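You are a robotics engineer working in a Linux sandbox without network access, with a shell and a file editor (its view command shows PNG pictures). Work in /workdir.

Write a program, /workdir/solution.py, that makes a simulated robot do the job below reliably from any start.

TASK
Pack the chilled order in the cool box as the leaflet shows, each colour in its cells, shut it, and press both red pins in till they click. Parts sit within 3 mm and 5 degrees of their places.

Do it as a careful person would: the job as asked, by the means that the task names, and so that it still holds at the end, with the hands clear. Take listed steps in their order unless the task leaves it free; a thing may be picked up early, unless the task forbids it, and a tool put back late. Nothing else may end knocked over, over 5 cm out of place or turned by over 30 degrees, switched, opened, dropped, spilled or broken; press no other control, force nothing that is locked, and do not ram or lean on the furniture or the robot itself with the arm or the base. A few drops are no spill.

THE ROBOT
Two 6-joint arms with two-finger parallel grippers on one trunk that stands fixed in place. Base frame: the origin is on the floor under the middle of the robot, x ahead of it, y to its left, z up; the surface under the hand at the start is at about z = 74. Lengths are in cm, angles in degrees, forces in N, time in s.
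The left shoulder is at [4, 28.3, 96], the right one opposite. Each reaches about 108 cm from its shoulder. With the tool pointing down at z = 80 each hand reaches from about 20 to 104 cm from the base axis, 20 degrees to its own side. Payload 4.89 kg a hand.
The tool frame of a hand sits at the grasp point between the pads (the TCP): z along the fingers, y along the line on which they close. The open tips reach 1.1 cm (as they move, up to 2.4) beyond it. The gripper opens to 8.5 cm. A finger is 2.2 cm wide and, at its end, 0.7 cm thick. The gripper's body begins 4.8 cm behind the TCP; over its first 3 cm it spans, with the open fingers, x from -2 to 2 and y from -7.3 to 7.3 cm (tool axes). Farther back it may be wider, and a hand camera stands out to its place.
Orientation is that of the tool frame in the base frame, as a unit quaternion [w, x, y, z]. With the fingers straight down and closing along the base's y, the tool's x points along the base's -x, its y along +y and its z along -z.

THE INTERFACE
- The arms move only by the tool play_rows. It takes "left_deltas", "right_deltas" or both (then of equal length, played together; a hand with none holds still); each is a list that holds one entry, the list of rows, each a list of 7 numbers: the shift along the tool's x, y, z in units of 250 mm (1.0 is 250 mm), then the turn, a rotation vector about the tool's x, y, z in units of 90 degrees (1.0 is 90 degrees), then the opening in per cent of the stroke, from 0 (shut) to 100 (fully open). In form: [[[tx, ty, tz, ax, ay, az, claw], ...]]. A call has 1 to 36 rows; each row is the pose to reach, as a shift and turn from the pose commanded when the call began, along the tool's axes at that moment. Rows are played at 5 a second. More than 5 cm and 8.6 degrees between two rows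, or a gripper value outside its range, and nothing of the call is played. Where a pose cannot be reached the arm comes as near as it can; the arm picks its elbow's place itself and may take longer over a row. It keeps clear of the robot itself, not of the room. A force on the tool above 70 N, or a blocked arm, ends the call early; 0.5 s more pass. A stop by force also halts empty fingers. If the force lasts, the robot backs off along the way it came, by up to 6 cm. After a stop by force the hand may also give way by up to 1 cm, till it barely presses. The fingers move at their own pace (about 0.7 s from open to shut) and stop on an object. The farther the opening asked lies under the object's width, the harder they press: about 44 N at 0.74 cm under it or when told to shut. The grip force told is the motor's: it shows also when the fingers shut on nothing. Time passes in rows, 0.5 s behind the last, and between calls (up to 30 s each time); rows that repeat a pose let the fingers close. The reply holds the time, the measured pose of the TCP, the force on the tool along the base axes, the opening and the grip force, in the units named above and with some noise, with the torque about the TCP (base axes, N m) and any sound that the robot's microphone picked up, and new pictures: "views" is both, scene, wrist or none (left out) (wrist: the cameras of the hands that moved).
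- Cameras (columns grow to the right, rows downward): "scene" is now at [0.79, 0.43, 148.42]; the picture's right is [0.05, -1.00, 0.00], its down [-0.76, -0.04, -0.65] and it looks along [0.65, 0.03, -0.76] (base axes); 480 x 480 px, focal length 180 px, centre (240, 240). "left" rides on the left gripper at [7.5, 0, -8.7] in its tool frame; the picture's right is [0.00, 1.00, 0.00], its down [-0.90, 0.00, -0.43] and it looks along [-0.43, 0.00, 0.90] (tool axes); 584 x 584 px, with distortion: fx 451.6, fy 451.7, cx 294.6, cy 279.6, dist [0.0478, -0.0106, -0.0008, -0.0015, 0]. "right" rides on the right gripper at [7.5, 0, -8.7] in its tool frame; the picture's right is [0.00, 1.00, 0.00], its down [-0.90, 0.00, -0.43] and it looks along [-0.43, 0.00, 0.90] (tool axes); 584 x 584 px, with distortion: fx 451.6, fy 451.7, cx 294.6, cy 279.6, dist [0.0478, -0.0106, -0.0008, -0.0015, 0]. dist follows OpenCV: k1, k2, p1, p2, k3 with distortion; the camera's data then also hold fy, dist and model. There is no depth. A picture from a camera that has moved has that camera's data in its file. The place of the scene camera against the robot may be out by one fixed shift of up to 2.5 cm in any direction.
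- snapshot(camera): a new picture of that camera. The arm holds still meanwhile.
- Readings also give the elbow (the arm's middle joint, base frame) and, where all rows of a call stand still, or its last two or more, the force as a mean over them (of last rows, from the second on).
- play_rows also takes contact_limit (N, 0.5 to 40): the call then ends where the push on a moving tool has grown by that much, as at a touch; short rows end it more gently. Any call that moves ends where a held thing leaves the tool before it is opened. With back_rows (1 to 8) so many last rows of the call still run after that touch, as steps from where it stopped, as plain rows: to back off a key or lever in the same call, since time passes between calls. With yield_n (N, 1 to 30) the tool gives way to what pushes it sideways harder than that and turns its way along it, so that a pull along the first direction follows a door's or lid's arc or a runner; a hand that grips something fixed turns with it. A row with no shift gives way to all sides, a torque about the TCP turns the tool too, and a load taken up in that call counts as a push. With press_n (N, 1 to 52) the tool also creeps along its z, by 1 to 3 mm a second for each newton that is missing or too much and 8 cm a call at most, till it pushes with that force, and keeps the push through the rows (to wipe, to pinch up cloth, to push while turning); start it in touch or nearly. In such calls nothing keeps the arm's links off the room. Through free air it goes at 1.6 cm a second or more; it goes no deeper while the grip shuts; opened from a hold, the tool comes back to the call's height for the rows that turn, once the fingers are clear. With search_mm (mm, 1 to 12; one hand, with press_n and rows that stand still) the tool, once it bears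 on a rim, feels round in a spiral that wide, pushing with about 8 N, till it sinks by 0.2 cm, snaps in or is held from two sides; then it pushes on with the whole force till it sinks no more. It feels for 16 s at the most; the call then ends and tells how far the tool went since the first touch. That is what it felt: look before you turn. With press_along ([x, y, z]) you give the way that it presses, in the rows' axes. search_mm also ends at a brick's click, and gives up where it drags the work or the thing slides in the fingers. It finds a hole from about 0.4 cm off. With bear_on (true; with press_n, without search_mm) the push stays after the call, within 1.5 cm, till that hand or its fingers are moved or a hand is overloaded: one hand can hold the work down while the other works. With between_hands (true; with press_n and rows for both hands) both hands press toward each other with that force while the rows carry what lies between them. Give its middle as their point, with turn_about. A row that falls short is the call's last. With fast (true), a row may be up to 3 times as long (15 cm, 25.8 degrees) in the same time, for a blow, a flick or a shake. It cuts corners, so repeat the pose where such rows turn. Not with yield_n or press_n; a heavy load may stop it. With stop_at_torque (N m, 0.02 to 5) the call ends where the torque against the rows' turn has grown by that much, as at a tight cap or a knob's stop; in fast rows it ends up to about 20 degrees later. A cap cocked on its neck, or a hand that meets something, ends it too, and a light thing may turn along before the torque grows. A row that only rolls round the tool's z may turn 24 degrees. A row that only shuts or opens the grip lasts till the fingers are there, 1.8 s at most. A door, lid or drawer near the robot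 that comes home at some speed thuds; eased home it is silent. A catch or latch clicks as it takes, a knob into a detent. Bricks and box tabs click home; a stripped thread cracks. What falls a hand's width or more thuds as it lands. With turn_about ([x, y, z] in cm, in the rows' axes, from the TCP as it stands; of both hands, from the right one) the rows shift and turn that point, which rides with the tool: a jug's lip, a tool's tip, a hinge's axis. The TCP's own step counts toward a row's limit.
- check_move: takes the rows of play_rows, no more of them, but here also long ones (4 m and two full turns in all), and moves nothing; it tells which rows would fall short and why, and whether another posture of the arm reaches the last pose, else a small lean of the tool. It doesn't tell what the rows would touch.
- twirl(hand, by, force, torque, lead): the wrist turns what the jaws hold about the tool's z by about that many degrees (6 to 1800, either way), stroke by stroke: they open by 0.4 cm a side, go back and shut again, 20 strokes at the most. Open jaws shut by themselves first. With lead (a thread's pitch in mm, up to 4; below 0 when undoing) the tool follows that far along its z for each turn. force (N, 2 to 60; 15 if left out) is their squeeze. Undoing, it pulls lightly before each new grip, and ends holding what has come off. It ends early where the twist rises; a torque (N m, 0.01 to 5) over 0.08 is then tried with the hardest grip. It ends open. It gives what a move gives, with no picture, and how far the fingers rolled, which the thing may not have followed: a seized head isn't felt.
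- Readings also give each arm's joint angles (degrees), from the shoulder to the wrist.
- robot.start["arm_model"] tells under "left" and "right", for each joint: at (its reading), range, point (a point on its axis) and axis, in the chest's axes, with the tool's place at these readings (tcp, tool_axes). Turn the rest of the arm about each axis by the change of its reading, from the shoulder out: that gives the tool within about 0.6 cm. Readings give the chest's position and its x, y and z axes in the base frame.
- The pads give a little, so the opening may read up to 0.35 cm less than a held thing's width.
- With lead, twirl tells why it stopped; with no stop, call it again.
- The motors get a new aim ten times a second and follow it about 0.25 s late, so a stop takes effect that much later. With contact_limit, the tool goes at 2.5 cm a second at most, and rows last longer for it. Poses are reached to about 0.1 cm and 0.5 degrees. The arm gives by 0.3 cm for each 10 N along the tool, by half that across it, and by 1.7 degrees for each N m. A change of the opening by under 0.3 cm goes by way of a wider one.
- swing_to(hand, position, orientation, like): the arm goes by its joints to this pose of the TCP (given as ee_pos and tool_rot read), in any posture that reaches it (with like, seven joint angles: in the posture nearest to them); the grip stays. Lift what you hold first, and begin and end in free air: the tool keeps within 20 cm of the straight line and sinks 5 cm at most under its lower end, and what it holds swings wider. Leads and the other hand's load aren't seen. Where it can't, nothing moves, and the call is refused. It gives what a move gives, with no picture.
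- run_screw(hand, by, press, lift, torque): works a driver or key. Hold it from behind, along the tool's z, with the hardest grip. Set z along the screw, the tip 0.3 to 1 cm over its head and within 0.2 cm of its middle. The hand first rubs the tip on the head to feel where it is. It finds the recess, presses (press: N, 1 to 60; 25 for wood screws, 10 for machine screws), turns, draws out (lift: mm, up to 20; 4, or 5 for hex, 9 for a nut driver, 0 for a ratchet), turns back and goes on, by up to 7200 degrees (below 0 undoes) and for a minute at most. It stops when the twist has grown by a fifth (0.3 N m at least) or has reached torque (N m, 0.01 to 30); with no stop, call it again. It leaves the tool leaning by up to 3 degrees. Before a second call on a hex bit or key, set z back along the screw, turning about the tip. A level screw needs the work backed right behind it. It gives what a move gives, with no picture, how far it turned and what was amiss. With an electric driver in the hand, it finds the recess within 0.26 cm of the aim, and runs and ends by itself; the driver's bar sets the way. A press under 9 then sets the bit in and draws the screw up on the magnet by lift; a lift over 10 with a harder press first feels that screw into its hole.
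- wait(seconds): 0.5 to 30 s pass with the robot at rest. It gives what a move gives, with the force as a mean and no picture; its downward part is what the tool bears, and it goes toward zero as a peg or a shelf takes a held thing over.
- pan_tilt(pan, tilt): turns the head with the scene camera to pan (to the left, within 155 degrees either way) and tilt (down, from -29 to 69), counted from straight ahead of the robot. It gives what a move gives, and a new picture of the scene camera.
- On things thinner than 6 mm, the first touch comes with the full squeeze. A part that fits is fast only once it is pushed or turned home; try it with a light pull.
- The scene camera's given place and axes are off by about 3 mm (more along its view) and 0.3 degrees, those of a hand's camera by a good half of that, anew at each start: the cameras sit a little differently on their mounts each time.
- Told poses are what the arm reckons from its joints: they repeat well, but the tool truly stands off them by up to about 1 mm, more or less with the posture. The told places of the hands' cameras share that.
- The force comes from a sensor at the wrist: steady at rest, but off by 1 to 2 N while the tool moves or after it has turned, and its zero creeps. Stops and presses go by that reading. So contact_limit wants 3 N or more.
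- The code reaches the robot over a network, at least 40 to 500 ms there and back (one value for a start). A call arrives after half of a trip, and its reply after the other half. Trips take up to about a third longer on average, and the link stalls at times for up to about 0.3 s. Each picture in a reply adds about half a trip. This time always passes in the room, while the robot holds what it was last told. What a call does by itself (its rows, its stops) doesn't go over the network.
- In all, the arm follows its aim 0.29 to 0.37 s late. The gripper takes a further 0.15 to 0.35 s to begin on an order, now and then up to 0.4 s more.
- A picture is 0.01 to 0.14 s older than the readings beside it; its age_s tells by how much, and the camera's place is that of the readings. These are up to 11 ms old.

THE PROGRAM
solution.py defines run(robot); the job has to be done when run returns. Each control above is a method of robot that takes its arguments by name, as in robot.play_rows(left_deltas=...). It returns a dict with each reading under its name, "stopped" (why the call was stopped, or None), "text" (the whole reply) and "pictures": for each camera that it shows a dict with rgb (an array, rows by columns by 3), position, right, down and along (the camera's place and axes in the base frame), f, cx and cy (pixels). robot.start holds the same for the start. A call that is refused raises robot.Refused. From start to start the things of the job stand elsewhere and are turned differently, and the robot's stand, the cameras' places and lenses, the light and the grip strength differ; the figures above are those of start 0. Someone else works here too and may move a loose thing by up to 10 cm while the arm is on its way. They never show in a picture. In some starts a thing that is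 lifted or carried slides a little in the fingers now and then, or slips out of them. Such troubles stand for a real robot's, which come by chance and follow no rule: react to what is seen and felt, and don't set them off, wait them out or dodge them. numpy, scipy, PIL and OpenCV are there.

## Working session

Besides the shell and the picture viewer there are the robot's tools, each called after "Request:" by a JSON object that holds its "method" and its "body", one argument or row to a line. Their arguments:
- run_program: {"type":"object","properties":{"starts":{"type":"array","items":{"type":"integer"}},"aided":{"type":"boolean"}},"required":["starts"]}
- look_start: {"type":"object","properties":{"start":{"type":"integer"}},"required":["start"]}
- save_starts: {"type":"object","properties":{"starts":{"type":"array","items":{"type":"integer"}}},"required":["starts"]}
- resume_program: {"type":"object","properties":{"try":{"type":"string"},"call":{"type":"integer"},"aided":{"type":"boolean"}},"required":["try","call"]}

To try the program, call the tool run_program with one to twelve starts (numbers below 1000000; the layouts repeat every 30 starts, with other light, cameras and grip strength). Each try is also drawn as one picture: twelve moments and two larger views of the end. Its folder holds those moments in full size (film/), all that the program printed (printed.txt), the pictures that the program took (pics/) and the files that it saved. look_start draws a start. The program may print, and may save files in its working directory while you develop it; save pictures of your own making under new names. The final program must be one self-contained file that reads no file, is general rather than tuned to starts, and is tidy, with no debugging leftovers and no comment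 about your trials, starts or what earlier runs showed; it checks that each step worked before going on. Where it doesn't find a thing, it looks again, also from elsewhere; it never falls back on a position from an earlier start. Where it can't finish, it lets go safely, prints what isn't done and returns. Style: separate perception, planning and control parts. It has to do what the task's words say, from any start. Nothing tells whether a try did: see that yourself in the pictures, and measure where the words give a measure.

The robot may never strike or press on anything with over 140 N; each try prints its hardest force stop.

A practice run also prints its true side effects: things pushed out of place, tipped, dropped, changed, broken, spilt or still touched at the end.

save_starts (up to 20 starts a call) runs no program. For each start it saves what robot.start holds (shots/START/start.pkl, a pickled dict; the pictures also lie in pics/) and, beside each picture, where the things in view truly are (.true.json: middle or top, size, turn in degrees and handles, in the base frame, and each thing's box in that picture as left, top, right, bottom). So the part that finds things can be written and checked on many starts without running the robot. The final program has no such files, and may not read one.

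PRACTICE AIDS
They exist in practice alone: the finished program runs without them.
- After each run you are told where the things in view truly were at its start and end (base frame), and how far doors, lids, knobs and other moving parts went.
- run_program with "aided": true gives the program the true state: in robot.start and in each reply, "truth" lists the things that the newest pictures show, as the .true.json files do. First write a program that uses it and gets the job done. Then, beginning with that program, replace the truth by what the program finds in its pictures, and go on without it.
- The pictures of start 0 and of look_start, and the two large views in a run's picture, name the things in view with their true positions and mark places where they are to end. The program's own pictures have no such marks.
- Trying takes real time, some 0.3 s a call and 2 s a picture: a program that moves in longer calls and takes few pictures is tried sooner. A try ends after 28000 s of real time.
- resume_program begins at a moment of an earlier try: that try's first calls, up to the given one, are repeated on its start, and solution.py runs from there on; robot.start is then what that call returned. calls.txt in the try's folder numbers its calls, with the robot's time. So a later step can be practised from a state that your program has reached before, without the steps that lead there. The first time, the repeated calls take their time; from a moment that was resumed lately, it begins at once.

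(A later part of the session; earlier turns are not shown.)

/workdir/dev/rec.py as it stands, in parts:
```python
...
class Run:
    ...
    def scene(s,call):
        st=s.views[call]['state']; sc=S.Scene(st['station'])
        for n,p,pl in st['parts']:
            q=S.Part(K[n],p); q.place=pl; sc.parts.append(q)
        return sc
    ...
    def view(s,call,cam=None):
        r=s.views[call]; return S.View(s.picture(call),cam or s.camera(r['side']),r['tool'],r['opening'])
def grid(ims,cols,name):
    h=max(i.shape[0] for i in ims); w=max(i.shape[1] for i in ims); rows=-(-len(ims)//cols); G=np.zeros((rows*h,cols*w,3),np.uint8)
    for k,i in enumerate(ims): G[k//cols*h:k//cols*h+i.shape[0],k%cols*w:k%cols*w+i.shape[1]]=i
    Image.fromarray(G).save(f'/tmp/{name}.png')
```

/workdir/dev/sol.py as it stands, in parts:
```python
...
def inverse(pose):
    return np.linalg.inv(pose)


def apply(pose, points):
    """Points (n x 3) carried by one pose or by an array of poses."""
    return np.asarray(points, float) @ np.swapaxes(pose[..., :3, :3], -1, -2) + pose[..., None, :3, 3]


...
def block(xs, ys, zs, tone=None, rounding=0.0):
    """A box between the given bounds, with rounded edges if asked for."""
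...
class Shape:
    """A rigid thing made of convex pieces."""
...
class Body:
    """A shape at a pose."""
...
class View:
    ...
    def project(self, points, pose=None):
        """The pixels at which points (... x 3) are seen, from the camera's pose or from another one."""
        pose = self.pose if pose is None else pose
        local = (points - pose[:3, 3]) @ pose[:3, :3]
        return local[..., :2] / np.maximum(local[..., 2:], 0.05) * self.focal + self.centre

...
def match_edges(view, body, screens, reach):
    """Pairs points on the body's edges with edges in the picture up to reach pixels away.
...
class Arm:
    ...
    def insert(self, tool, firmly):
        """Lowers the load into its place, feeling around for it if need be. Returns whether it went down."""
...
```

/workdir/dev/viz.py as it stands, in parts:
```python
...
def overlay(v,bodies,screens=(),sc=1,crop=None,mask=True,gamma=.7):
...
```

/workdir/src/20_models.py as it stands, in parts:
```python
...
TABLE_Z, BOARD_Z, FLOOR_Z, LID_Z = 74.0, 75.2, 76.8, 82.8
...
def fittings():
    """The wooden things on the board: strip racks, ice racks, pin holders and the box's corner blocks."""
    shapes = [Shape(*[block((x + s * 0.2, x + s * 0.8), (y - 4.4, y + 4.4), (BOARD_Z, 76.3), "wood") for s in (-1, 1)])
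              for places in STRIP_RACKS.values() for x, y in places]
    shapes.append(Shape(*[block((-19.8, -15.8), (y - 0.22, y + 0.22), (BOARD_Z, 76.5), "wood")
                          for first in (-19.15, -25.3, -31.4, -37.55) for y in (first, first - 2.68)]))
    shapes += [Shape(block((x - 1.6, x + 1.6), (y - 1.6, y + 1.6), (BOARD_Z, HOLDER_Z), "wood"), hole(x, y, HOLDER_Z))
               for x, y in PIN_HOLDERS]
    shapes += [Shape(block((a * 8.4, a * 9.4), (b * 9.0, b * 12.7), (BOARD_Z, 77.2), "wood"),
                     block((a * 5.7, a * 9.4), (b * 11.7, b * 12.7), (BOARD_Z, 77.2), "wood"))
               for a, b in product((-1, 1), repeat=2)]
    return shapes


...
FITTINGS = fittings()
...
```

```bash
cd /workdir && cat src/50_control.py src/60_job.py
```

```text
# ======================================================================================
# Control: one arm with its gripper and camera
# ======================================================================================

MOST_ROWS = 36
TOUCH, FIRM, CLICK_PUSH = 5.0, 11.0, 38.0       # pushes that end a descent, seat a part, and press a pin home
SEATED = 0.6                                    # how much higher than reckoned a part may rest and yet be down


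class Arm:
    """Moves one arm and keeps its latest readings."""

    def __init__(self, robot, side):
        self.robot, self.side = robot, side
        self.opening = STROKE   # as asked for
        self.load = None
        self.camera = Camera()
        self.read(robot.start)

    @property
    def spread(self):
        """How far apart the fingers are, or soon will be."""
        return self.opening if self.load is None else self.load.grip.width

    def read(self, reply):
        w, x, y, z = reply[f"{self.side}_tool_rot"]
        self.tool = shift(*reply[f"{self.side}_ee_pos"])
        self.tool[:3, :3] = Rotation.from_quat([x, y, z, w]).as_matrix()
        self.joints = np.delete(reply[f"{self.side}_joint angles"], 2)
        self.force = np.array(reply[f"{self.side}_contact_force"])
        self.width = reply[f"{self.side}_grip_width"]
        self.reply = reply

    def play(self, poses, look=False, **options):
        """Plays the tool poses as rows. Returns whether a touch that was asked for ended them."""
        batches = np.array_split(poses, -(-len(poses) // MOST_ROWS))
        for batch in batches:
            steps = [step_of(inverse(self.tool) @ pose) for pose in batch]
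            rows = [[*map(float, step[:3] / 25), *map(float, step[3:] / (np.pi / 2)), 100 * self.opening / STROKE]
                    for step in steps]
            if look and batch is batches[-1]:
                options["views"] = "wrist"
            try:
                self.read(self.robot.play_rows(**{f"{self.side}_deltas": [rows]}, **options))
            except self.robot.Refused as refusal:
                raise Trouble(f"the {self.side} arm refused to move: {refusal}")
            if self.load is not None and self.opening == 0.0 and self.width < self.load.grip.width / 2:
                name, self.load = self.load.kind.name, None
                raise Trouble(f"the {name} slipped out of the fingers")
            stopped = self.reply["stopped"]
            if stopped and ("as much as was asked" in stopped or "search_mm" in options):
                return True
            if stopped:
                raise Trouble(f"the {self.side} arm stopped: {stopped}")
        return False

    def follow(self, poses, look=False):
        """Plays poses that lead through free air."""
        self.play([*poses, *[poses[-1]] * (1 + look)], look)
        if np.linalg.norm(self.tool[:3, 3] - poses[-1][:3, 3]) > 1.0:
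            raise Trouble(f"the {self.side} arm fell short")

    def glide(self, *corners, spacing=2.0, look=False):
        """Goes straight from corner to corner."""
        self.follow(np.vstack([straight(a, b, spacing) for a, b in zip((self.tool, *corners), corners)]), look)

    def feel(self, start, end, spacing, limit=TOUCH):
        """Goes slowly along a line. Returns whether the tool touched something on the way."""
        return self.play([*straight(self.tool, start), *straight(start, end, spacing)], contact_limit=limit)

    def sink(self, height, limit, spacing=0.25):
        """Goes straight down toward a height. Returns whether the tool touched something on the way."""
        return self.feel(self.tool, at_height(self.tool, height), spacing, limit)

    def set_fingers(self, opening):
        self.opening = opening
        self.play([self.tool] * 3)

    def view(self):
        """The picture that came with the last move, or else a new one."""
        pictures = self.reply.pop("pictures", None) or {}
        if self.side not in pictures:
            pictures = self.robot.snapshot(camera=self.side)["pictures"]
        return View(pictures[self.side], self.camera, self.tool, self.width)

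    def push(self, height):
        """Presses straight down toward a height and lets up again. Returns how low the tool got and what was heard."""
        self.sink(height, CLICK_PUSH, 0.15)
        lowest, heard = self.tool[2, 3], self.reply.get("heard") or ""
        self.play(straight(self.tool, moved(self.tool, STANDOFF * UP), 1.0))
        return lowest, heard

    def insert(self, tool, firmly):
        """Lowers the load into its place, feeling around for it if need be. Returns whether it went down."""
        height = tool[2, 3]
        self.feel(at_height(tool, self.tool[2, 3]), at_height(tool, height - 0.9), 0.25)
        if self.tool[2, 3] > height + SEATED:
            self.sink(height - 0.9, FIRM)
        if self.tool[2, 3] > height + SEATED:
            self.play([self.tool] * 3, press_n=FIRM, search_mm=3.0, press_along=(-UP @ self.tool[:3, :3]).tolist())
        elif firmly:
            self.sink(self.tool[2, 3] - 0.8, FIRM)
        return abs(self.tool[2, 3] - height) < SEATED


# ======================================================================================
# The job
# ======================================================================================

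# Looks as (point in the station frame, distance, heading of the hand).
BOX_LOOKS = {"left": [((0, 0, 82), 28, heading) for heading in (0, -70, -140, 70)],
             "right": [((0, -5, 82), 28, heading) for heading in (30, 100, 160, -40)]}
TABLE_LOOKS = {"left": [((x, y, BOARD_Z), 42, heading) for x, y, heading in (
                   (-27, 8, 0), (-24, 36, 0), (-4, 32, 0), (-10, 28, -80), (-28, 14, -80))],
               "right": [((x, y, BOARD_Z), 42, heading) for x, y, heading in (
                   (-4, -42, -80), (12, -36, -10), (-4, -46, -20), (-26, -42, -10), (-28, -14, 0), (-8, -26, 0),
                   (4, -32, 80), (-20, -28, 80))]}
MOST_MOVES, MOST_SETBACKS = 70, 8               # in all, and in a row without a part getting packed


class Packer:
    """Does the job, step by step."""

    def __init__(self, robot):
        self.robot = robot
        self.arms = {side: Arm(robot, side) for side in SIDES}
        self.scene = Scene(self.find_station())
        self.planner = Planner(self.scene)

    # ---- getting about

    def go(self, arm, joints, look=False):
        other = self.arms[opposite(arm.side)]
        arm.follow(self.planner.route(arm.side, arm.joints, joints, arm.spread, arm_balls(other.side, other.joints), arm.load), look)

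    def park(self, arm):
        if np.abs(arm.joints - PARKED[arm.side]).max() > 3.0:
            arm.opening = STROKE
            self.go(arm, PARKED[arm.side])

    def travel(self, arm, tool):
        """Takes the hand to a pose above the things on the table and returns the view from there."""
        self.park(self.arms[opposite(arm.side)])
        self.go(arm, arm_joints(arm.side, tool), look=True)
        return arm.view()

    def way_out(self, arm, tool, opening, load=None, without=None):
        way = self.planner.way_out(arm.side, tool, opening, load, without)
        if way is None:
            raise Trouble(f"the {arm.side} hand has no room")
        return way

    def withdraw(self, arm):
        """Raises the hand from wherever it is until it can travel freely."""
        poses = lifted(arm.side, arm.tool, np.arange(0.0, 30.0))
        free = np.flatnonzero(self.planner.gaps(arm.side, poses, arm.spread, self.planner.transit_bodies(), arm.load) > 1.0)
        if len(free) and free[0] > 0:
            arm.follow(poses[1:free[0] + 1])

    # ---- looking

    def look(self, arm, point, distance, like, avoid=()):
        """A list with a view of the point, which is empty if the hand cannot get one."""
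        tool = self.planner.viewpoint(arm.side, point, distance, like, avoid)
        arm.opening = STROKE
        return [] if tool is None else [self.travel(arm, tool)]

    def looks(self, arm, listed, turned=0):
        return [view for point, distance, heading in listed for view in self.look(
            arm, apply(self.scene.station, [point])[0], distance, turn("z", heading + turned) @ POINTING_DOWN)]

    def find_station(self):
        picture = self.robot.start["pictures"]["scene"]
        for pan, tilt in ((0, 45), (-20, 40), (20, 40), (0, 30)):
            station, share = locate_station(View(picture, Camera()))
            if share > 0.5:
                return station
            picture = self.robot.pan_tilt(pan=pan, tilt=tilt)["pictures"]["scene"]
        raise Trouble("the cool box is not to be seen")

    def find_box(self, arm):
        for heading in (0, -40, 40, 0):
            for view in self.looks(arm, [((-3, 0, 82), 34, heading)]):
                self.scene.station, confirmed = locate_box(view, self.scene.station)
                if confirmed > 0.85:
                    return
        raise Trouble("the cool box is not to be made out")

    def calibrate(self, arm):
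        views = []
        for turned in (0, 30, -30):
            views += self.looks(arm, BOX_LOOKS[arm.side], turned)
            if len(views) > 2:
                station, confirmed = calibrate(views, self.scene.station)
                if confirmed > 0.8:
                    return station, views
        raise Trouble(f"the {arm.side} hand's camera does not agree with itself")

    def prepare(self):
        """Finds the box, tunes both hands' cameras on it and finds all the parts."""
        left, right = self.arms.values()
        self.park(right)
        self.find_box(left)
        stations, views = [], []
        for arm in (left, right):
            station, box_views = self.calibrate(arm)
            stations.append(station)
            views += box_views + self.looks(arm, TABLE_LOOKS[arm.side])
        self.scene.station = twist(np.mean([step_of(station) for station in stations], axis=0))
        self.survey(views)

    def survey(self, views):
        """Brings the parts up to date from the views, and looks all over the table as long as any are missing."""
        update_parts(self.scene, views)
        for turned, side in product((40, -40), ("right", "left")):
            if any(self.scene.missing(kind) for kind, _ in LEAFLET):
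                views = views + self.looks(self.arms[side], TABLE_LOOKS[side], turned)
                update_parts(self.scene, views)

    def look_around(self, arm, point):
        """Looks anew at the things around a point."""
        views = []
        for _ in range(3):
            views += self.look(arm, point, 38, arm.tool, [point - view.eye for view in views])
        self.survey(views)

    # ---- handling

    def aim_at(self, part, views):
        """Measures the part anew. It is trouble if it is not where the plan has it."""
        pose = measure_part(self.scene, part, views)
        if pose is None:
            raise Trouble(f"the {part.kind.name} is not where it was")
        change = np.linalg.norm(apply(pose, part.shape.corners) - apply(part.pose, part.shape.corners), axis=1).max()
        part.pose = pose
        if change > 0.7:
            raise Trouble(f"the {part.kind.name} has moved")

    def pick(self, move):
        arm, part, load = self.arms[move.side], move.part, move.load
        arm.opening = opening = self.planner.opening(arm.side, move.grasp, load.grip, part)
        _, top = self.way_out(arm, move.grasp, arm.opening, None, part)
        views = [self.travel(arm, top)]
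        self.aim_at(part, views)
        arm.glide(moved(move.grasp, STANDOFF * UP), look=True)
        self.aim_at(part, views + [arm.view()])
        corner, top = self.way_out(arm, move.grasp, load.grip.width, load, part)
        if arm.feel(moved(move.grasp, STANDOFF * UP), move.grasp, 0.5):
            raise Trouble(f"the fingers met something on the way to the {part.kind.name}")
        arm.set_fingers(0.0)
        if not -0.6 < arm.width - load.grip.width < 0.3:
            arm.set_fingers(opening)
            raise Trouble(f"the fingers did not close on the {part.kind.name}")
        self.scene.parts.remove(part)
        arm.load = load
        arm.glide(corner, top, spacing=1.2)

    def hover(self, move):
        """Carries the load to just over its target. Returns the tool's pose at the target, and the one to leave by."""
        arm, scene, load = self.arms[move.side], self.scene, self.arms[move.side].load
        _, top = self.way_out(arm, move.target @ inverse(load.in_hand), arm.spread, load)
        view = self.travel(arm, top)
        in_hand = measure_load(view, load.kind, load.grip, load.in_hand, move.part.tilt)
        if in_hand is not None:
            arm.load = Load(load.kind, load.grip, in_hand)
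        tool = move.target @ inverse(arm.load.in_hand)
        landmark = scene.landmark(load.kind, move.target)
        if landmark is not None:
            if in_hand is None:
                raise Trouble(f"the {load.kind.name} has turned in the fingers")
            tool = measure_landmark(scene, view, landmark, Body(load.kind.shape, arm.tool @ in_hand)) @ tool
        corner = moved(tool, upright_rise(scene, load.kind, move.target) * UP)
        arm.glide(at_height(corner, max(corner[2, 3], top[2, 3] - 1.0)), corner)
        return tool, top

    def place(self, move):
        """Puts the load down at its target and checks that a packed part sits right."""
        arm, kind = self.arms[move.side], move.part.kind
        for _ in range(3):
            tool, top = self.hover(move)
            if self.scene.landmark(kind, move.target) is None:
                arm.sink(tool[2, 3] - 2.0, TOUCH)
                break
            if arm.insert(tool, firmly=kind in (BROWN, YELLOW, LID)):
                break
            self.withdraw(arm)
        else:
            raise Trouble(f"the {kind.name} did not go down into its place")
        part = self.release(arm, move.target)
        arm.glide(moved(arm.tool, STANDOFF * UP), top, look=move.place is not None)
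        if move.place is not None and not is_seated(self.scene, part, [arm.view()]):
            raise Trouble(f"the {kind.name} does not sit right")
        part.place = move.place

    def release(self, arm, pose):
        part = Part(arm.load.kind, pose)
        arm.set_fingers(self.planner.opening(arm.side, arm.tool, arm.load.grip, part))
        arm.load = None
        self.scene.parts.append(part)
        return part

    def free_hand(self, arm):
        """Raises the hand after something went wrong; what it still holds is set down out of the way."""
        if arm.load is not None:
            arm.set_fingers(0.0)
            if arm.width < arm.load.grip.width / 2:
                arm.load = None
        self.withdraw(arm)
        if arm.load is not None:
            self.place(self.planner.move_aside(arm.side, arm.load))

    def recover(self, arm):
        point = arm.tool[:3, 3] * (1, 1, 0) + BOARD_Z * UP
        self.free_hand(arm)
        self.look_around(arm, point)

    # ---- the steps of the job

    def pack(self):
        """Brings the parts into their places in the leaflet's order."""
        setbacks = 0
        for _ in range(MOST_MOVES):
            kind = self.scene.next_kind()
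            if kind is None:
                return
            move = self.planner.next_move(kind)
            try:
                self.pick(move)
                self.place(move)
                setbacks *= move.place is None
            except Trouble as trouble:
                setbacks += 1
                if setbacks == MOST_SETBACKS:
                    raise
                print(f"Looking again, as {trouble}.")
                self.recover(self.arms[move.side])
        raise Trouble("the parts keep getting out of place")

    def press(self, pin):
        """Presses a pin home with shut fingers."""
        side, tool = self.planner.press_pose(pin)
        arm, home = self.arms[side], tool[2, 3] - PIN_TRAVEL
        arm.opening = 0.0
        _, top = self.way_out(arm, tool, 0.0, None, pin)
        self.travel(arm, top)
        for beyond in (0.8, 1.3):
            arm.glide(moved(tool, UP))
            lowest, heard = arm.push(home - beyond)
            if "snap" in heard or "click" in heard:
                break
        arm.glide(top)
        if abs(lowest - home) > 0.25:
            raise Trouble("a pin did not click home")
        pin.pose = moved(pin.pose, -PIN_TRAVEL * UP)

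    def finish(self):
        for arm in self.arms.values():
            self.free_hand(arm)
        for arm in self.arms.values():
            self.park(arm)


def run(robot):
    packer = Packer(robot)
    try:
        packer.prepare()
        packer.pack()
        for pin in [part for part in packer.scene.parts if part.kind is PIN]:
            packer.press(pin)
    except Trouble as trouble:
        print(f"Not done: {trouble}.")
    packer.finish()
```

```bash
cd /workdir && cat dev/hook.py dev/rec.py dev/viz.py dev/data.py dev/t_plan.py dev/t_why.py dev/env.sh; ls; ls dev; ls tries 2>/dev/null
```

```text
# ---- dev logging
import pickle as _pk, time as _t, traceback as _tb, sys as _sys
np.set_printoptions(precision=2,suppress=True,linewidth=200)
class _L:
    calls=0; t=0; f=None; recs=[]; packer=None; depth=0; states={}
def _log(*a):
    if _L.f is None: _L.f=open('log.txt','w')
    print('[%d %.0f]'%(_L.calls,_L.t),*a,file=_L.f,flush=True)
class _R:
    def __init__(s,r): s._r=r; s.start=r.start; s.Refused=r.Refused
    def __getattr__(s,n):
        f=getattr(s._r,n)
        def g(**k):
            _L.calls+=1; r=f(**k); _L.t=r.get('t',_L.t) or _L.t
            for p in (r.get('pictures') or {}).values(): p['call']=_L.calls
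            if r.get('truth') is not None and r.get('pictures'): _L.recs.append(dict(tag='truth',call=_L.calls,truth=r['truth']))
            extra=[l for l in r.get('text','').split('\n') if l and not l.startswith(('t:','left','right','chest','head','stopped'))]
            if extra and not getattr(_L,'keys',0): _L.keys=1; _log({a:b for a,b in r.items() if not a.startswith(('left','right','chest','head','text','pictures','truth'))})
            if n=='play_rows':
                side='left' if 'left_deltas' in k else 'right'; o={a:b for a,b in k.items() if 'deltas' not in a and a!='views'}
                if o or r['stopped'] or extra:
                    _log('   .',side[0],len(k[side+'_deltas'][0]),o,np.array(r[side+'_ee_pos']),'F',np.array(r[side+'_contact_force']),'M',np.array(r[side+'_ft_torque']),'w',r[side+'_grip_width'],r[side+'_grasp_force'],
                         (r['stopped'] or '').replace('the force on the tool changed by as much as was asked; the commanded pose now lies on the row\'s line, as far along as the tool got','TOUCH'),*extra)
            return r
        return g
def _d(a,b):
    s=step_of(inverse(a)@b); return 'd(%.2f %.2f %.2f|%.1f %.1f %.1f)'%(*s[:3],*np.degrees(s[3:]))
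def _state():
    p=_L.packer
    return dict(station=p.scene.station,parts=[(q.kind.name,q.pose,q.place) for q in p.scene.parts],
        arms={s:dict(correction=a.camera.correction,cast=a.camera.cast,opening=a.opening,
                     load=a.load and (a.load.kind.name,a.load.kind.grips.index(a.load.grip),a.load.in_hand)) for s,a in p.arms.items()})
_vi=View.__init__
def _vinit(s,picture,camera,tool=None,opening=STROKE):
    _vi(s,picture,camera,tool,opening); s.call=picture.get('call',0)
    if tool is not None:
        side=next(k for k,a in _L.packer.arms.items() if a.camera is camera)
        _L.recs.append(dict(tag='view',call=s.call,side=side,tool=tool,opening=opening,state=_state(),by=[f.name for f in _tb.extract_stack()[-7:-1]]))
View.__init__=_vinit
_fe=fit_edges
def fit_edges(views,body,*a,**k):
    pose,q=_fe(views,body,*a,**k); by=_sys._getframe(1).f_code.co_name
    if by.startswith(('measure','is_')) and by!='measure_load':
        P=k.get('pivot'); P=shift(*body.middle) if P is None else P
        _log('  ',by,'q%.2f'%q,_d(P,pose@inverse(body.pose)@P))
    return pose,q
def _wrap(cls,name,fmt=None):
    f=getattr(cls,name)
    def g(s,*a,**k):
        if fmt: _log(name,fmt(s,*a,**k))
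        try: return f(s,*a,**k)
        except Trouble as e:
            if not hasattr(e,'logged'): e.logged=1; _log('TROUBLE',name,e)
            raise
    setattr(cls,name,g)
def _mv(s,m):
    U=m.target@inverse(m.load.in_hand)
    return f"{m.part.kind.name} {m.side} at{s.scene.local([m.part.middle])[0]} tilt{m.part.tilt:.0f} grip{m.part.kind.grips.index(m.load.grip)} slant{angle_between(m.grasp[:3,2],-UP):.0f}/{angle_between(U[:3,2],-UP):.0f} -> {m.place} {s.scene.local([m.target[:3,3]])[0]}"
def _pick(s,m):
    _L.recs.append(dict(tag='pick',call=_L.calls,state=_state())); return _mv(s,m)
_wrap(Packer,'pick',_pick); _wrap(Packer,'place',lambda s,m:'w%.2f'%s.arms[m.side].width); _wrap(Packer,'recover',lambda s,m:''); _wrap(Packer,'press',lambda s,k:k.pose[:3,3]); _wrap(Packer,'prepare')
_ml=measure_load
def measure_load(view,kind,grip,in_hand,turned):
    r=_ml(view,kind,grip,in_hand,turned)
    if r is None: _log('   load NONE')
    else: A,B=view.tool@in_hand,view.tool@r; _log('   load foot',B[:3,3]-A[:3,3],'angle %.1f'%np.degrees(np.linalg.norm(step_of(inverse(A)@B)[3:])))
    return r
_wrap(Arm,'insert',lambda s,t,firmly:'to %s from %s'%(t[:3,3],s.tool[:3,3]))
_up=update_parts
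def update_parts(scene,views,*a,**k):
    t=_t.process_time(); old=list(scene.parts); _up(scene,views,*a,**k)
    _log('update',len(views),'views %.1fs'%(_t.process_time()-t),'missing',[kd.name for kd,_ in LEAFLET if scene.missing(kd)],
         'gone',[(p.kind.name,scene.local([p.middle])[0]) for p in old if p not in scene.parts],'new',[(p.kind.name,scene.local([p.middle])[0],round(p.tilt)) for p in scene.parts if p not in old and old])
_pi=Packer.__init__
def _pinit(s,robot):
    _L.packer=s; _pi(s,robot)
Packer.__init__=_pinit
_run=run
def run(robot):
    try: _run(_R(robot))
    except Exception: _log(_tb.format_exc()); print(_tb.format_exc()[-600:])
    _log('END'); _pk.dump(_L.recs,open('recs.pkl','wb'))
from viz import *; import pickle,json,glob
from PIL import Image
K={k.name:k for k,_ in S.LEAFLET}
class Run:
    def __init__(s,name):
        s.dir=glob.glob(f'/workdir/runs/{name}')[0]; s.recs=pickle.load(open(s.dir+'/recs.pkl','rb'))
        s.views={r['call']:r for r in s.recs if r['tag']=='view'}
        files=sorted([f for f in glob.glob(s.dir+'/pics/*.png') if 'scene' not in f and '/000_' not in f],key=lambda f:int(f.split('/')[-1].split('_')[0]))
        P={f:np.array(json.load(open(f[:-3]+'json'))['position']) for f in files}; s.files={}; s.cams={}; k=0
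        for c,r in s.views.items():
            want=(r['tool']@S.CAMERA_MOUNT)[:3,3]
            while np.linalg.norm(P[files[k]]-want)>.8: k+=1
            s.files[c]=files[k][:-4]; k+=1
        s.truth={r['call']:r['truth'] for r in s.recs if r['tag']=='truth'}
    def scene(s,call):
        st=s.views[call]['state']; sc=S.Scene(st['station'])
        for n,p,pl in st['parts']:
            q=S.Part(K[n],p); q.place=pl; sc.parts.append(q)
        return sc
    def arm(s,call): r=s.views[call]; return r['state']['arms'][r['side']]
    def load(s,call):
        l=s.arm(call)['load']
        return l and S.Load(K[l[0]],K[l[0]].grips[l[1]],l[2])
    def camera(s,side):
        if '008_' in s.dir:
            if side not in s.cams:
                s.cams[side]=c=S.Camera(); S.calibrate([s.view(k,c) for k,r in s.views.items() if r['side']==side and 'calibrate' in r['by']],s.views[max(s.views)]['state']['station'])
            return s.cams[side]
        a=s.views[max(s.views)]['state']['arms'][side]; c=S.Camera(); c.correction=a['correction']; c.cast=a['cast']; return c
    def picture(s,call):
        b=s.files[call]; p=json.load(open(b+'.json')); p['rgb']=np.array(Image.open(b+'.png').convert('RGB')); return p
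    def view(s,call,cam=None):
        r=s.views[call]; return S.View(s.picture(call),cam or s.camera(r['side']),r['tool'],r['opening'])
def grid(ims,cols,name):
    h=max(i.shape[0] for i in ims); w=max(i.shape[1] for i in ims); rows=-(-len(ims)//cols); G=np.zeros((rows*h,cols*w,3),np.uint8)
    for k,i in enumerate(ims): G[k//cols*h:k//cols*h+i.shape[0],k%cols*w:k%cols*w+i.shape[1]]=i
    Image.fromarray(G).save(f'/tmp/{name}.png')
import sys; sys.path.insert(0,'/workdir/dev')
import numpy as np, cv2, sol as S
from geo import save
np.set_printoptions(precision=2,suppress=True,linewidth=170)
def overlay(v,bodies,screens=(),sc=1,crop=None,mask=True,gamma=.7):
    im=(255*(v.image.clip(0,255)/255.)**gamma).astype(np.uint8)
    if sc!=1: im=cv2.resize(im,None,fx=sc,fy=sc,interpolation=cv2.INTER_CUBIC if sc>1 else cv2.INTER_AREA)
    if mask:
        cs,_=cv2.findContours(v.clear,cv2.RETR_LIST,cv2.CHAIN_APPROX_SIMPLE); cv2.drawContours(im,[((c+.5)*sc).astype(np.int32) for c in cs],-1,(0,255,255),1)
    U=[]
    for b in bodies:
        p,_,_=S.visible_edges(v,b,[s for s in screens if s is not b]); uv=v.project(S.apply(b.pose,p)); U.append(uv)
        for u,w in (uv+.5)*sc-.5: cv2.circle(im,(int(round(u)),int(round(w))),1 if sc>1.4 else 0,(255,0,255),-1)
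    if crop:
        c=v.project(bodies[0].middle)*sc; im=cv2.getRectSubPix(im,(crop,crop),(float(c[0]),float(c[1])))
    return im[::-1,::-1].copy() if v.tool is not None else im
COL=dict(white=(255,255,255),mat=(30,40,110),wood=(220,190,140),brown=(130,80,30),ice=(0,170,255),yellow=(230,230,0),orange=(255,120,0),red=(255,0,0),green=(0,170,0),purple=(170,0,170),dark=(0,0,0),hole=(0,0,0),unseen=(110,110,110))
def lab(l,sc=1): 
    im=np.array([COL[t] for t in S.TONES],np.uint8)[l][::-1,::-1]
    return cv2.resize(im,None,fx=sc,fy=sc,interpolation=cv2.INTER_NEAREST)
import sys,glob,pickle,json; sys.path.insert(0,'/workdir/dev')
import numpy as np
def survey(n):
    st,out=pickle.load(open(glob.glob(f'/workdir/runs/00[67]_start{n}/survey.pkl')[0],'rb'))
    tr=json.load(open(f'/workdir/shots/{n}/pics/000_scene.true.json'))['things']
    t=[x for x in tr if 'brown' in x['name']][0]['centre']
    return st,out,tr,np.array([t[0]+14,t[1]-8.5,0])
import sol as S
KIND={'carrot':S.CARROT,'kale':S.KALE,'beet':S.BEET,'temper':S.LOGGER,'ice':S.ICE,'brown':S.BROWN,'yellow':S.YELLOW,'cool box lid':S.LID}
def kind_of(t): return next(k for n,k in KIND.items() if t['name'].startswith(n))
def calibrated(n):
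    st,out,tr,c=survey(n); V=[]; poses=[]
    for side in S.SIDES:
        cam=S.Camera(); W=[(o['tag'],S.View(o['pic'],cam,o['tool'],o['width'])) for o in out if o['side']==side]
        pose,q=S.calibrate([v for t,v in W if t=='box'],S.shift(*c)); assert q>.8,(n,q)
        poses.append(pose)
        for t,v in W: v.tag=t; v.side=side; V.append(v)
    return st,V,tr,S.Scene(poses[0]@S.twist(S.step_of(S.inverse(poses[0])@poses[1])/2))
def balance(V,sc):
    for side in S.SIDES:
        W=[v for v in V if v.side==side and v.tag=='box']; P=S.apply(sc.station,[(x,y,S.RIM_Z) for x in(-7.6,7.6) for y in np.linspace(-10,10,20)])
        W[0].camera.cast=np.median(np.vstack([S.chroma(v.lookup(v.image,v.project(P)))[v.lookup(v.clear,v.project(P))>0] for v in W]),0)
def layout(n):
    station,L=pickle.load(open(f'/workdir/dev/layout{n}.pkl','rb')); sc=S.Scene(station); K={k.name:k for k,_ in S.LEAFLET}
    sc.parts=[S.Part(K[k],p) for k,p in L]; return sc
from viz import *; from data import *; import time
def describe(sc,m):
    T=m.part.pose@S.inverse(m.load.in_hand); U=m.target@S.inverse(m.load.in_hand)
    return f"{m.part.kind.name[:4]}{'' if m.part.tilt<20 else '_'}{m.side[0].upper()}{m.part.kind.grips.index(m.load.grip)}:{S.angle_between(T[:3,2],-S.UP):.0f}/{S.angle_between(U[:3,2],-S.UP):.0f}{'' if m.place is not None else '>>'+('up' if m.target[2,2]>.9 else 'lie')}"
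def simulate(sc,tag):
    P=S.Planner(sc); log=[]; t=time.time(); nm=0
    for kind,goals in S.LEAFLET:
        k=0
        while sc.open_places(kind):
            k+=1
            try:
                if k>12: raise S.Trouble('loop')
                m=P.next_move(kind)
                o=S.arm_balls(S.opposite(m.side),S.PARKED[S.opposite(m.side)]); w=m.load.grip.width
                a=P.way_out(m.side,m.part.pose@S.inverse(m.load.in_hand),w,m.load,m.part)[1]; b=P.way_out(m.side,m.target@S.inverse(m.load.in_hand),w,m.load,m.part)[1]
                P.route(m.side,S.arm_joints(m.side,a),S.arm_joints(m.side,b),w,o,m.load,m.part)
            except S.Trouble as e:
                log.append(f'!!{e}')
                for g,pose in sc.open_places(kind).items():
                    p=[p for p in sc.parts if p.kind is kind and not p.packed][0]; log.append(f'{sc.local([p.middle])[0]} {p.pose[:3,2]}'); p.pose=pose; p.place=g
                break
            nm+=1
            if P.cost>5.5 or m.place is None: log.append(describe(sc,m)+'(%.1f)'%P.cost)
            m.part.pose=m.target; m.part.place=m.place
    print(tag,sc.station[:2,3].round(),nm,'t%.0f'%(time.time()-t),*log,flush=True)
if __name__=='__main__':
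    for n in map(int,sys.argv[1:]): simulate(layout(n),n)
from t_plan import *
def name(sc,b):
    if isinstance(b,S.Part): return b.kind.name[:4]
    for k,v in dict(trunk=S.TRUNK.shape,table=S.TABLE,board=S.BOARD,box=S.BOX,leaf=S.LEAFLET_STAND,rack=S.ROOM[0],back=S.ROOM[1],side=S.ROOM[2],shelf=S.ROOM[3],clut=S.CLUTTER).items():
        if b.shape is v: return k
    return 'fit'
def why(sc,p,leans,grips=None):
  P=S.Planner(sc); T=p.pose@S.grip_frames(p.kind)
  for g,grip in enumerate(p.kind.grips):
   if grips and g not in grips: continue
   for side in S.SIDES:
    out=[]
    for l in leans:
      li=int(np.argmin(abs(S.LEANS-l))); t=T[g,li]; ok=(abs(t[:,2,1])<.2)&(S.angle_between(t[:,:3,2],-S.UP)<91)&np.isin(S.SPINS,grip.spins or S.SPINS)
      for tool in t[ok]:
        if np.isnan(S.arm_joints(side,tool)[0]): out.append(f'{l}:ik'); continue
        G=[(P.gaps(side,tool[None],grip.width+.6,[b])[0],name(sc,b)) for b in sc.obstacles()]; w=min(G)
        out.append(f'{l}:{w[1]}{w[0]:.1f}'+('' if w[0]<.05 or P.way_out(side,tool,grip.width+.6,S.Load(p.kind,grip,S.inverse(tool)@p.pose),p) else 'X'))
    print(g,side,*out)
if __name__=='__main__':
  n,nm=int(sys.argv[1]),sys.argv[2]; sc=layout(n)
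  for kind,goals in S.LEAFLET:
    if kind.name.startswith(nm): break
    for g,pose in sc.open_places(kind).items():
        p=[p for p in sc.parts if p.kind is kind and not p.packed][0]; p.pose=pose; p.place=g
  for p in sc.parts:
    if p.kind is kind and p.tilt>20 and p.middle[1]<0: why(sc,p,[-120,-105,-90,-75,-60,-45,45,60,75,90,105,120])
export OMP_NUM_THREADS=1 OPENBLAS_NUM_THREADS=1
build.py
dev
pics
runs
shots
solution.py
src
start0
tmp
base.py
data.py
env.sh
geo.py
hook.py
kin0.py
layout0.pkl
layout1.pkl
layout10.pkl
layout11.pkl
layout12.pkl
layout13.pkl
layout14.pkl
layout15.pkl
layout16.pkl
layout17.pkl
layout18.pkl
layout19.pkl
layout2.pkl
layout3.pkl
layout4.pkl
layout5.pkl
layout6.pkl
layout7.pkl
layout8.pkl
layout9.pkl
m_box.py
m_box2.py
m_it.py
m_lid.py
m_rev.py
m_room.py
m_room2.py
meas.py
mock.py
mont.py
rec.py
sol.py
sub.py
survey.py
t_cal.py
t_col.py
t_dbg.py
t_find.py
t_load.py
t_loc.py
t_mount.py
t_plan.py
t_seat.py
t_survey.py
t_why.py
viz.py
```

```bash
cd /workdir; ls runs; cat build.py; cat dev/t_dbg.py
```

```text
002_start1
003_start0
004_start0
005_start0
006_start0
006_start1
006_start10
006_start11
006_start2
006_start3
006_start4
006_start5
006_start6
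006_start7
006_start8
006_start9
007_start12
007_start13
007_start14
007_start15
007_start16
007_start17
007_start18
007_start19
008_start0
008_start1
008_start2
008_start4
009_start0
009_start1
009_start2
009_start5
import glob,sys
s=''.join(open(f).read() for f in sorted(glob.glob('/workdir/src/*.py')))
open('/workdir/dev/sol.py','w').write(s)
for extra in sys.argv[1:]: s+='\n\n'+open(f'/workdir/dev/{extra}.py').read()
open('/workdir/solution.py','w').write(s)
from t_plan import *
n,name=int(sys.argv[1]),sys.argv[2]; sc=layout(n); P=S.Planner(sc)
for kind,goals in S.LEAFLET:
    if kind.name.startswith(name): break
    for g,pose in sc.open_places(kind).items():
        p=[p for p in sc.parts if p.kind is kind and not p.packed][0]; p.pose=pose; p.place=g
for p in sc.parts:
    if p.kind is kind:
        H=S.Holds(P,p); fin=np.isfinite(H.cost); print(p.middle,sc.local([p.middle])[0],p.pose[:3,2],'holds',fin.sum(),'low',p.bounds[0][2].round(2))
        if p.tilt>20:
            for s,g in S.product(range(2),range(len(kind.grips))):
                ok=[]
                for l in np.flatnonzero(fin[s,g].any(-1)):
                    while np.isfinite(H.cost[s,g,l]).any() and H.best_spin((s,g,l)) is None: pass
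                    ok.append('%.0f%s'%(S.LEANS[l],'' if np.isfinite(H.cost[s,g,l]).any() else 'x'))
                if ok: print('    ',s,g,*ok)
```

```bash
cd /workdir && . dev/env.sh && cat > dev/m_rail.py <<'E'
from rec import *; from data import *
ims=[]
for run in ('009_start1','009_start5'):
    R=Run(run); sc=R.scene(max(R.views)); tgt=S.apply(sc.station,[(-17.8,-29,76)])[0]
    cand=[]
    for c,r in R.views.items():
        eye=(r['tool']@S.CAMERA_MOUNT); loc=S.apply(S.inverse(eye),[tgt])[0]
        if loc[2]>0 and np.abs(loc[:2]/loc[2]).max()<.45: cand.append((round(loc[2],1),c,r['side'],r['by'][-3:]))
    print(run,sorted(cand)[:14])
E
cd dev && python3 m_rail.py
```

```text
009_start1 [(np.float64(19.8), 265, 'right', ['g', 'pick', 'view']), (np.float64(23.6), 182, 'right', ['g', 'pick', 'view']), (np.float64(24.4), 95, 'left', ['g', 'pick', 'view']), (np.float64(25.2), 94, 'left', ['pick', 'travel', 'view']), (np.float64(25.2), 181, 'right', ['pick', 'travel', 'view']), (np.float64(25.5), 140, 'right', ['g', 'pick', 'view']), (np.float64(26.2), 264, 'right', ['pick', 'travel', 'view']), (np.float64(31.4), 139, 'right', ['pick', 'travel', 'view']), (np.float64(36.7), 22, 'right', ['look', 'travel', 'view']), (np.float64(40.5), 24, 'right', ['look', 'travel', 'view']), (np.float64(41.0), 236, 'right', ['hover', 'travel', 'view']), (np.float64(43.4), 20, 'right', ['look', 'travel', 'view']), (np.float64(45.3), 21, 'right', ['look', 'travel', 'view'])]
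009_start5 [(np.float64(20.2), 212, 'right', ['g', 'pick', 'view']), (np.float64(20.7), 211, 'right', ['pick', 'travel', 'view']), (np.float64(24.2), 161, 'left', ['g', 'pick', 'view']), (np.float64(25.9), 160, 'left', ['pick', 'travel', 'view']), (np.float64(36.7), 22, 'right', ['look', 'travel', 'view']), (np.float64(40.5), 24, 'right', ['look', 'travel', 'view']), (np.float64(43.4), 20, 'right', ['look', 'travel', 'view']), (np.float64(45.2), 21, 'right', ['look', 'travel', 'view'])]
```

```bash
cd /workdir/dev && . ./env.sh && cat > m_rail.py <<'E'
from rec import *; from data import *
R=Run('009_start1'); ims=[]
for c in (265,182,95,140):
    v=R.view(c); sc=R.scene(c); b=S.Body(S.FITTINGS[4],sc.station)
    ims.append(overlay(v,[b],sc.parts,sc=1.5,crop=640))
grid(ims,2,'x')
E
python3 m_rail.py
```

```text
(no output)
```

View /tmp/x.png

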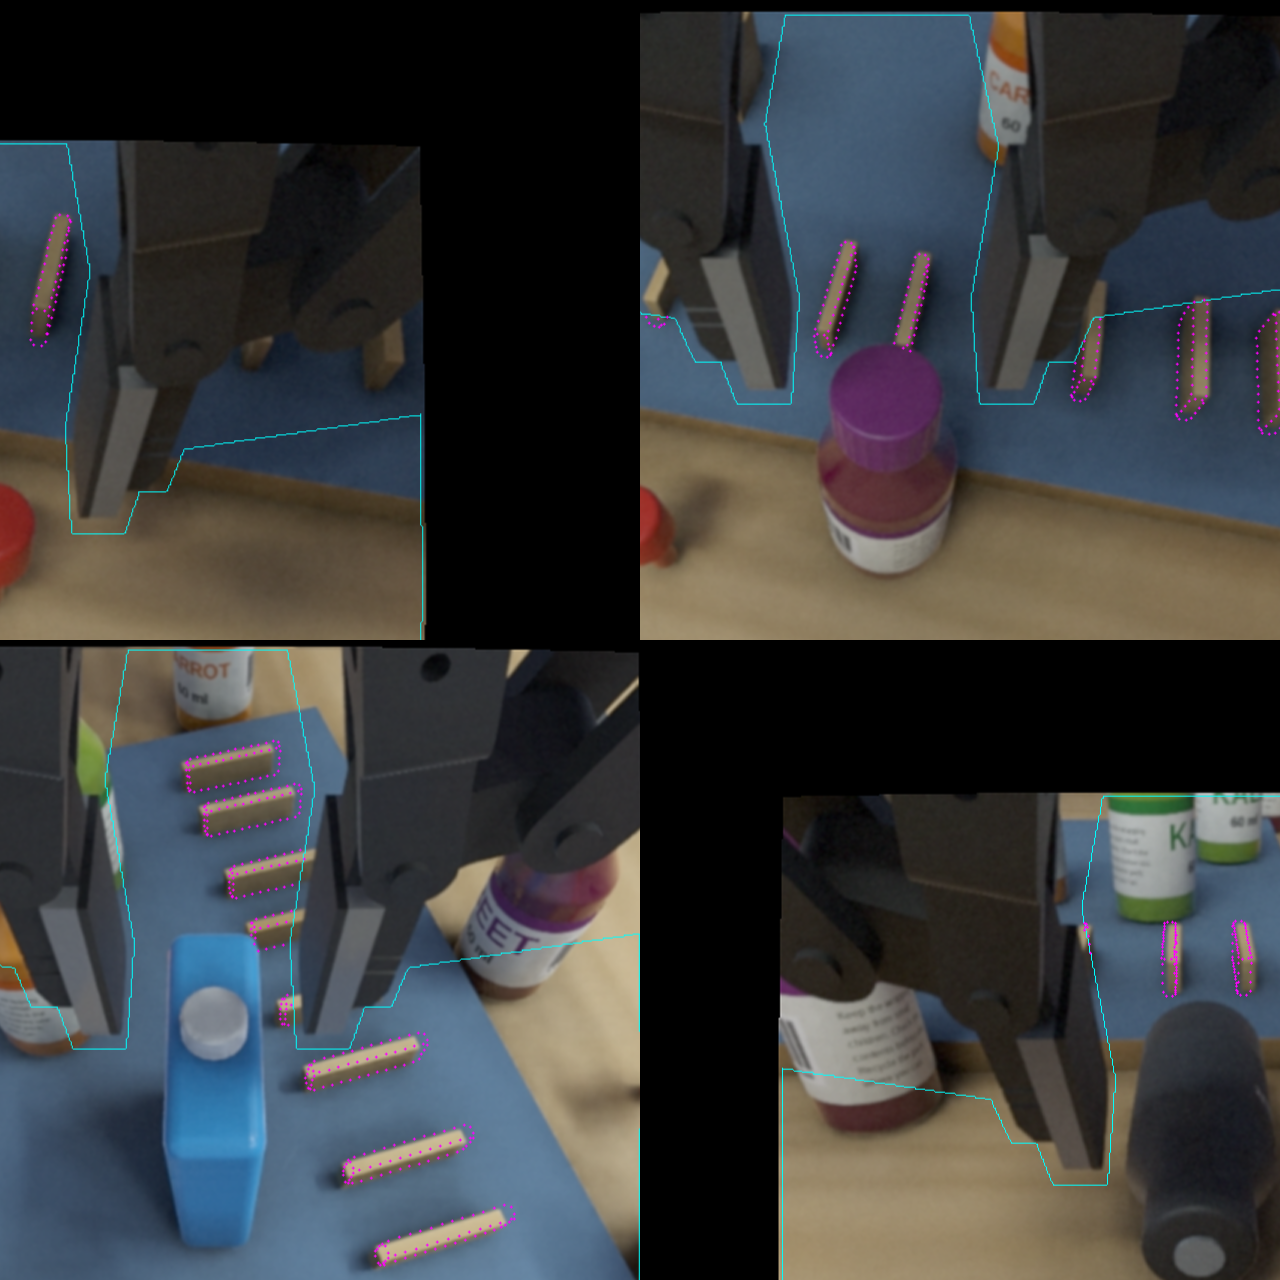

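```bash
cd /workdir/dev && . ./env.sh && cat > m_rail.py <<'E'
from rec import *; from data import *
from scipy.optimize import least_squares
V=[]
for run,cs in (('009_start1',(265,182,95,94,181,140,139,22,24)),('009_start5',(212,211,161,160,22,24))):
    R=Run(run)
    for c in cs: V.append((R.view(c),R.scene(c)))
def shape(p):
    x0,x1,y0,pitch,gap,h,z=p
    return S.Shape(*[S.block((x0,x1),(y-h,y+h),(S.BOARD_Z,z),'wood') for k in range(4) for y in (y0-k*pitch,y0-k*pitch-gap)])
def remap(P,p0,p):
    x0,x1,y0,pitch,gap,h,z=p0
    ys=np.array([y for k in range(4) for y in (y0-k*pitch,y0-k*pitch-gap)]); i=np.abs(P[:,1:2]-ys).argmin(1)
    a0,a1,b0,pi,ga,hh,zz=p; yn=np.array([y for k in range(4) for y in (b0-k*pi,b0-k*pi-ga)])
    return np.c_[a0+(P[:,0]-x0)/(x1-x0)*(a1-a0),yn[i]+(P[:,1]-ys[i])/h*hh,S.BOARD_Z+(P[:,2]-S.BOARD_Z)/(z-S.BOARD_Z)*(zz-S.BOARD_Z)]
p=np.array([-19.5,-15.7,-19.15,6.13,2.68,.22,76.5])
for reach in (6,4,3,2.5,2.5):
    sh=shape(p); M=[S.match_edges(v,S.Body(sh,sc.station),sc.parts,reach) for v,sc in V]
    f=lambda q: np.concatenate([np.sum((v.project(S.apply(sc.station,remap(m[0],p,q)))-m[1])*m[2],1)*np.sqrt(m[3]) for (v,sc),m in zip(V,M) if len(m[0])])
    p=least_squares(f,p,loss='cauchy',f_scale=.7).x; print(p,np.median(np.abs(f(p))))
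E
python3 m_rail.py
```

```text
[-19.42 -15.57 -19.14   6.21   2.68   0.24  76.31] 1.5086906729714682
[-19.42 -15.58 -19.14   6.21   2.68   0.24  76.3 ] 0.8496655300259666
[-19.42 -15.58 -19.14   6.21   2.67   0.24  76.29] 0.8135070435894635
[-19.42 -15.59 -19.14   6.21   2.67   0.24  76.28] 0.7633923916774222
[-19.42 -15.6  -19.14   6.21   2.67   0.24  76.28] 0.7602581485395064
```

```bash
cd /workdir && . dev/env.sh && python3 - <<'E'
import sys; sys.path.insert(0,'dev'); from sub import *
sub('src/20_models.py',('''    shapes.append(Shape(*[block((-19.8, -15.8), (y - 0.22, y + 0.22), (BOARD_Z, 76.5), "wood")
                          for first in (-19.15, -25.3, -31.4, -37.55) for y in (first, first - 2.68)]))''','''    shapes.append(Shape(*[block((-19.42, -15.58), (y - 0.24, y + 0.24), (BOARD_Z, 76.3), "wood")
                          for first in (-19.14, -25.35, -31.56, -37.77) for y in (first, first - 2.67)]))'''))
E
python3 build.py hook; cd dev; (python3 t_plan.py 3 8 > /tmp/p1.txt &  python3 t_plan.py 7 > /tmp/p2.txt; wait); cat /tmp/p1.txt /tmp/p2.txt; python3 t_why.py 7 pin; python3 t_why.py 3 ice
```

```text
3 [84. 12.] 24 t48 ice R2:15/15>>up(9.8) tempR0:7/8>>up(inf) carrR0:1/0>>up(inf) beetR0:7/8>>up(inf) !!no hand can get at the ice block [  1.04 -50.22  76.71] [ 0.17 -0.98 -0.  ] kale_R0:37/52>>up(11.3) carrR0:30/30(6.0)
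8 [84. 12.] 23 t42 ice R2:23/23>>up(10.4) ice _L0:37/52>>up(11.6) temp_R0:23/23>>lie(inf) !!no hand can get at the ice block [  7.31 -51.85  75.01] [-0.2  -0.98 -0.  ] temp_R1:37/52>>up(11.6)
7 [69. 12.] 22 t32 ice _R3:30/60>>up(14.1) ice _L3:15/75>>up(14.6) carr_R1:15/75>>up(12.9) !!no hand can get at the pin [-19.52 -18.13  76.17] [ 0.63  0.78 -0.  ]
0 left -120:fit-0.4 -105:fit-0.3 -90:fit-0.3 -75:fit-0.4 -60:fit-0.4 -45:lid-2.2 45:lid-2.2 60:box-0.5 75:fit-0.4 90:fit-0.3 105:fit-0.3 120:fit-0.4
0 right -120:fit-0.4 -105:fit-0.3 -90:fit-0.3 -75:fit-0.4 -60:fit-0.4 -45:lid-2.2 45:lid-2.2 60:box-0.5 75:fit-0.4 90:fit-0.3 105:fit-0.3 120:fit-0.4
1 left -120:fit-0.3 -105:fit-0.2 -90:fit-0.2 -75:fit-0.2 -60:fit-0.2 -45:lid-2.0 45:lid-2.0 60:box-0.6 75:fit-0.2 90:fit-0.2 105:fit-0.2 120:fit-0.3
1 right -120:fit-0.3 -105:fit-0.2 -90:fit-0.2 -75:fit-0.2 -60:fit-0.2 -45:lid-2.0 45:lid-2.0 60:box-0.6 75:fit-0.2 90:fit-0.2 105:fit-0.2 120:fit-0.3
2 left -120:fit-0.2 -105:fit-0.1 -90:fit-0.2 -75:fit-0.1 -60:fit0.0 -45:lid-1.9 45:lid-1.9 60:box-0.9 75:fit-0.1 90:fit-0.2 105:fit-0.1 120:fit-0.2
2 right -120:fit-0.2 -105:fit-0.1 -90:fit-0.2 -75:fit-0.1 -60:fit0.0 -45:lid-1.9 45:lid-1.9 60:box-0.9 75:fit-0.1 90:fit-0.2 105:fit-0.1 120:fit-0.2
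0 left -120:ik -105:ik -90:ik -75:ik -60:ik -45:ik 45:ik 60:ik 75:ik 90:ik 105:ik 120:ik
0 right -120:temp0.0 -105:rack-0.0 -90:rack-2.8 -75:rack-5.6 -60:rack-8.4 -45:rack-11.0 45:rack-11.0 60:rack-8.4 75:rack-5.6 90:rack-2.8 105:rack-0.0 120:temp0.0
1 left -120:ik -105:ik -90:ik -75:ik -60:ik -45:ik 45:ik 60:ik 75:ik 90:ik 105:ik 120:ik
1 right -120:temp-0.7 -105:ice 0.3X -90:rack-2.4 -75:rack-5.2 -60:rack-7.9 -45:rack-10.5 45:rack-10.5 60:rack-7.9 75:rack-5.2 90:rack-2.4 105:ice 0.3X 120:temp-0.7
2 left
2 right
3 left
3 right
```

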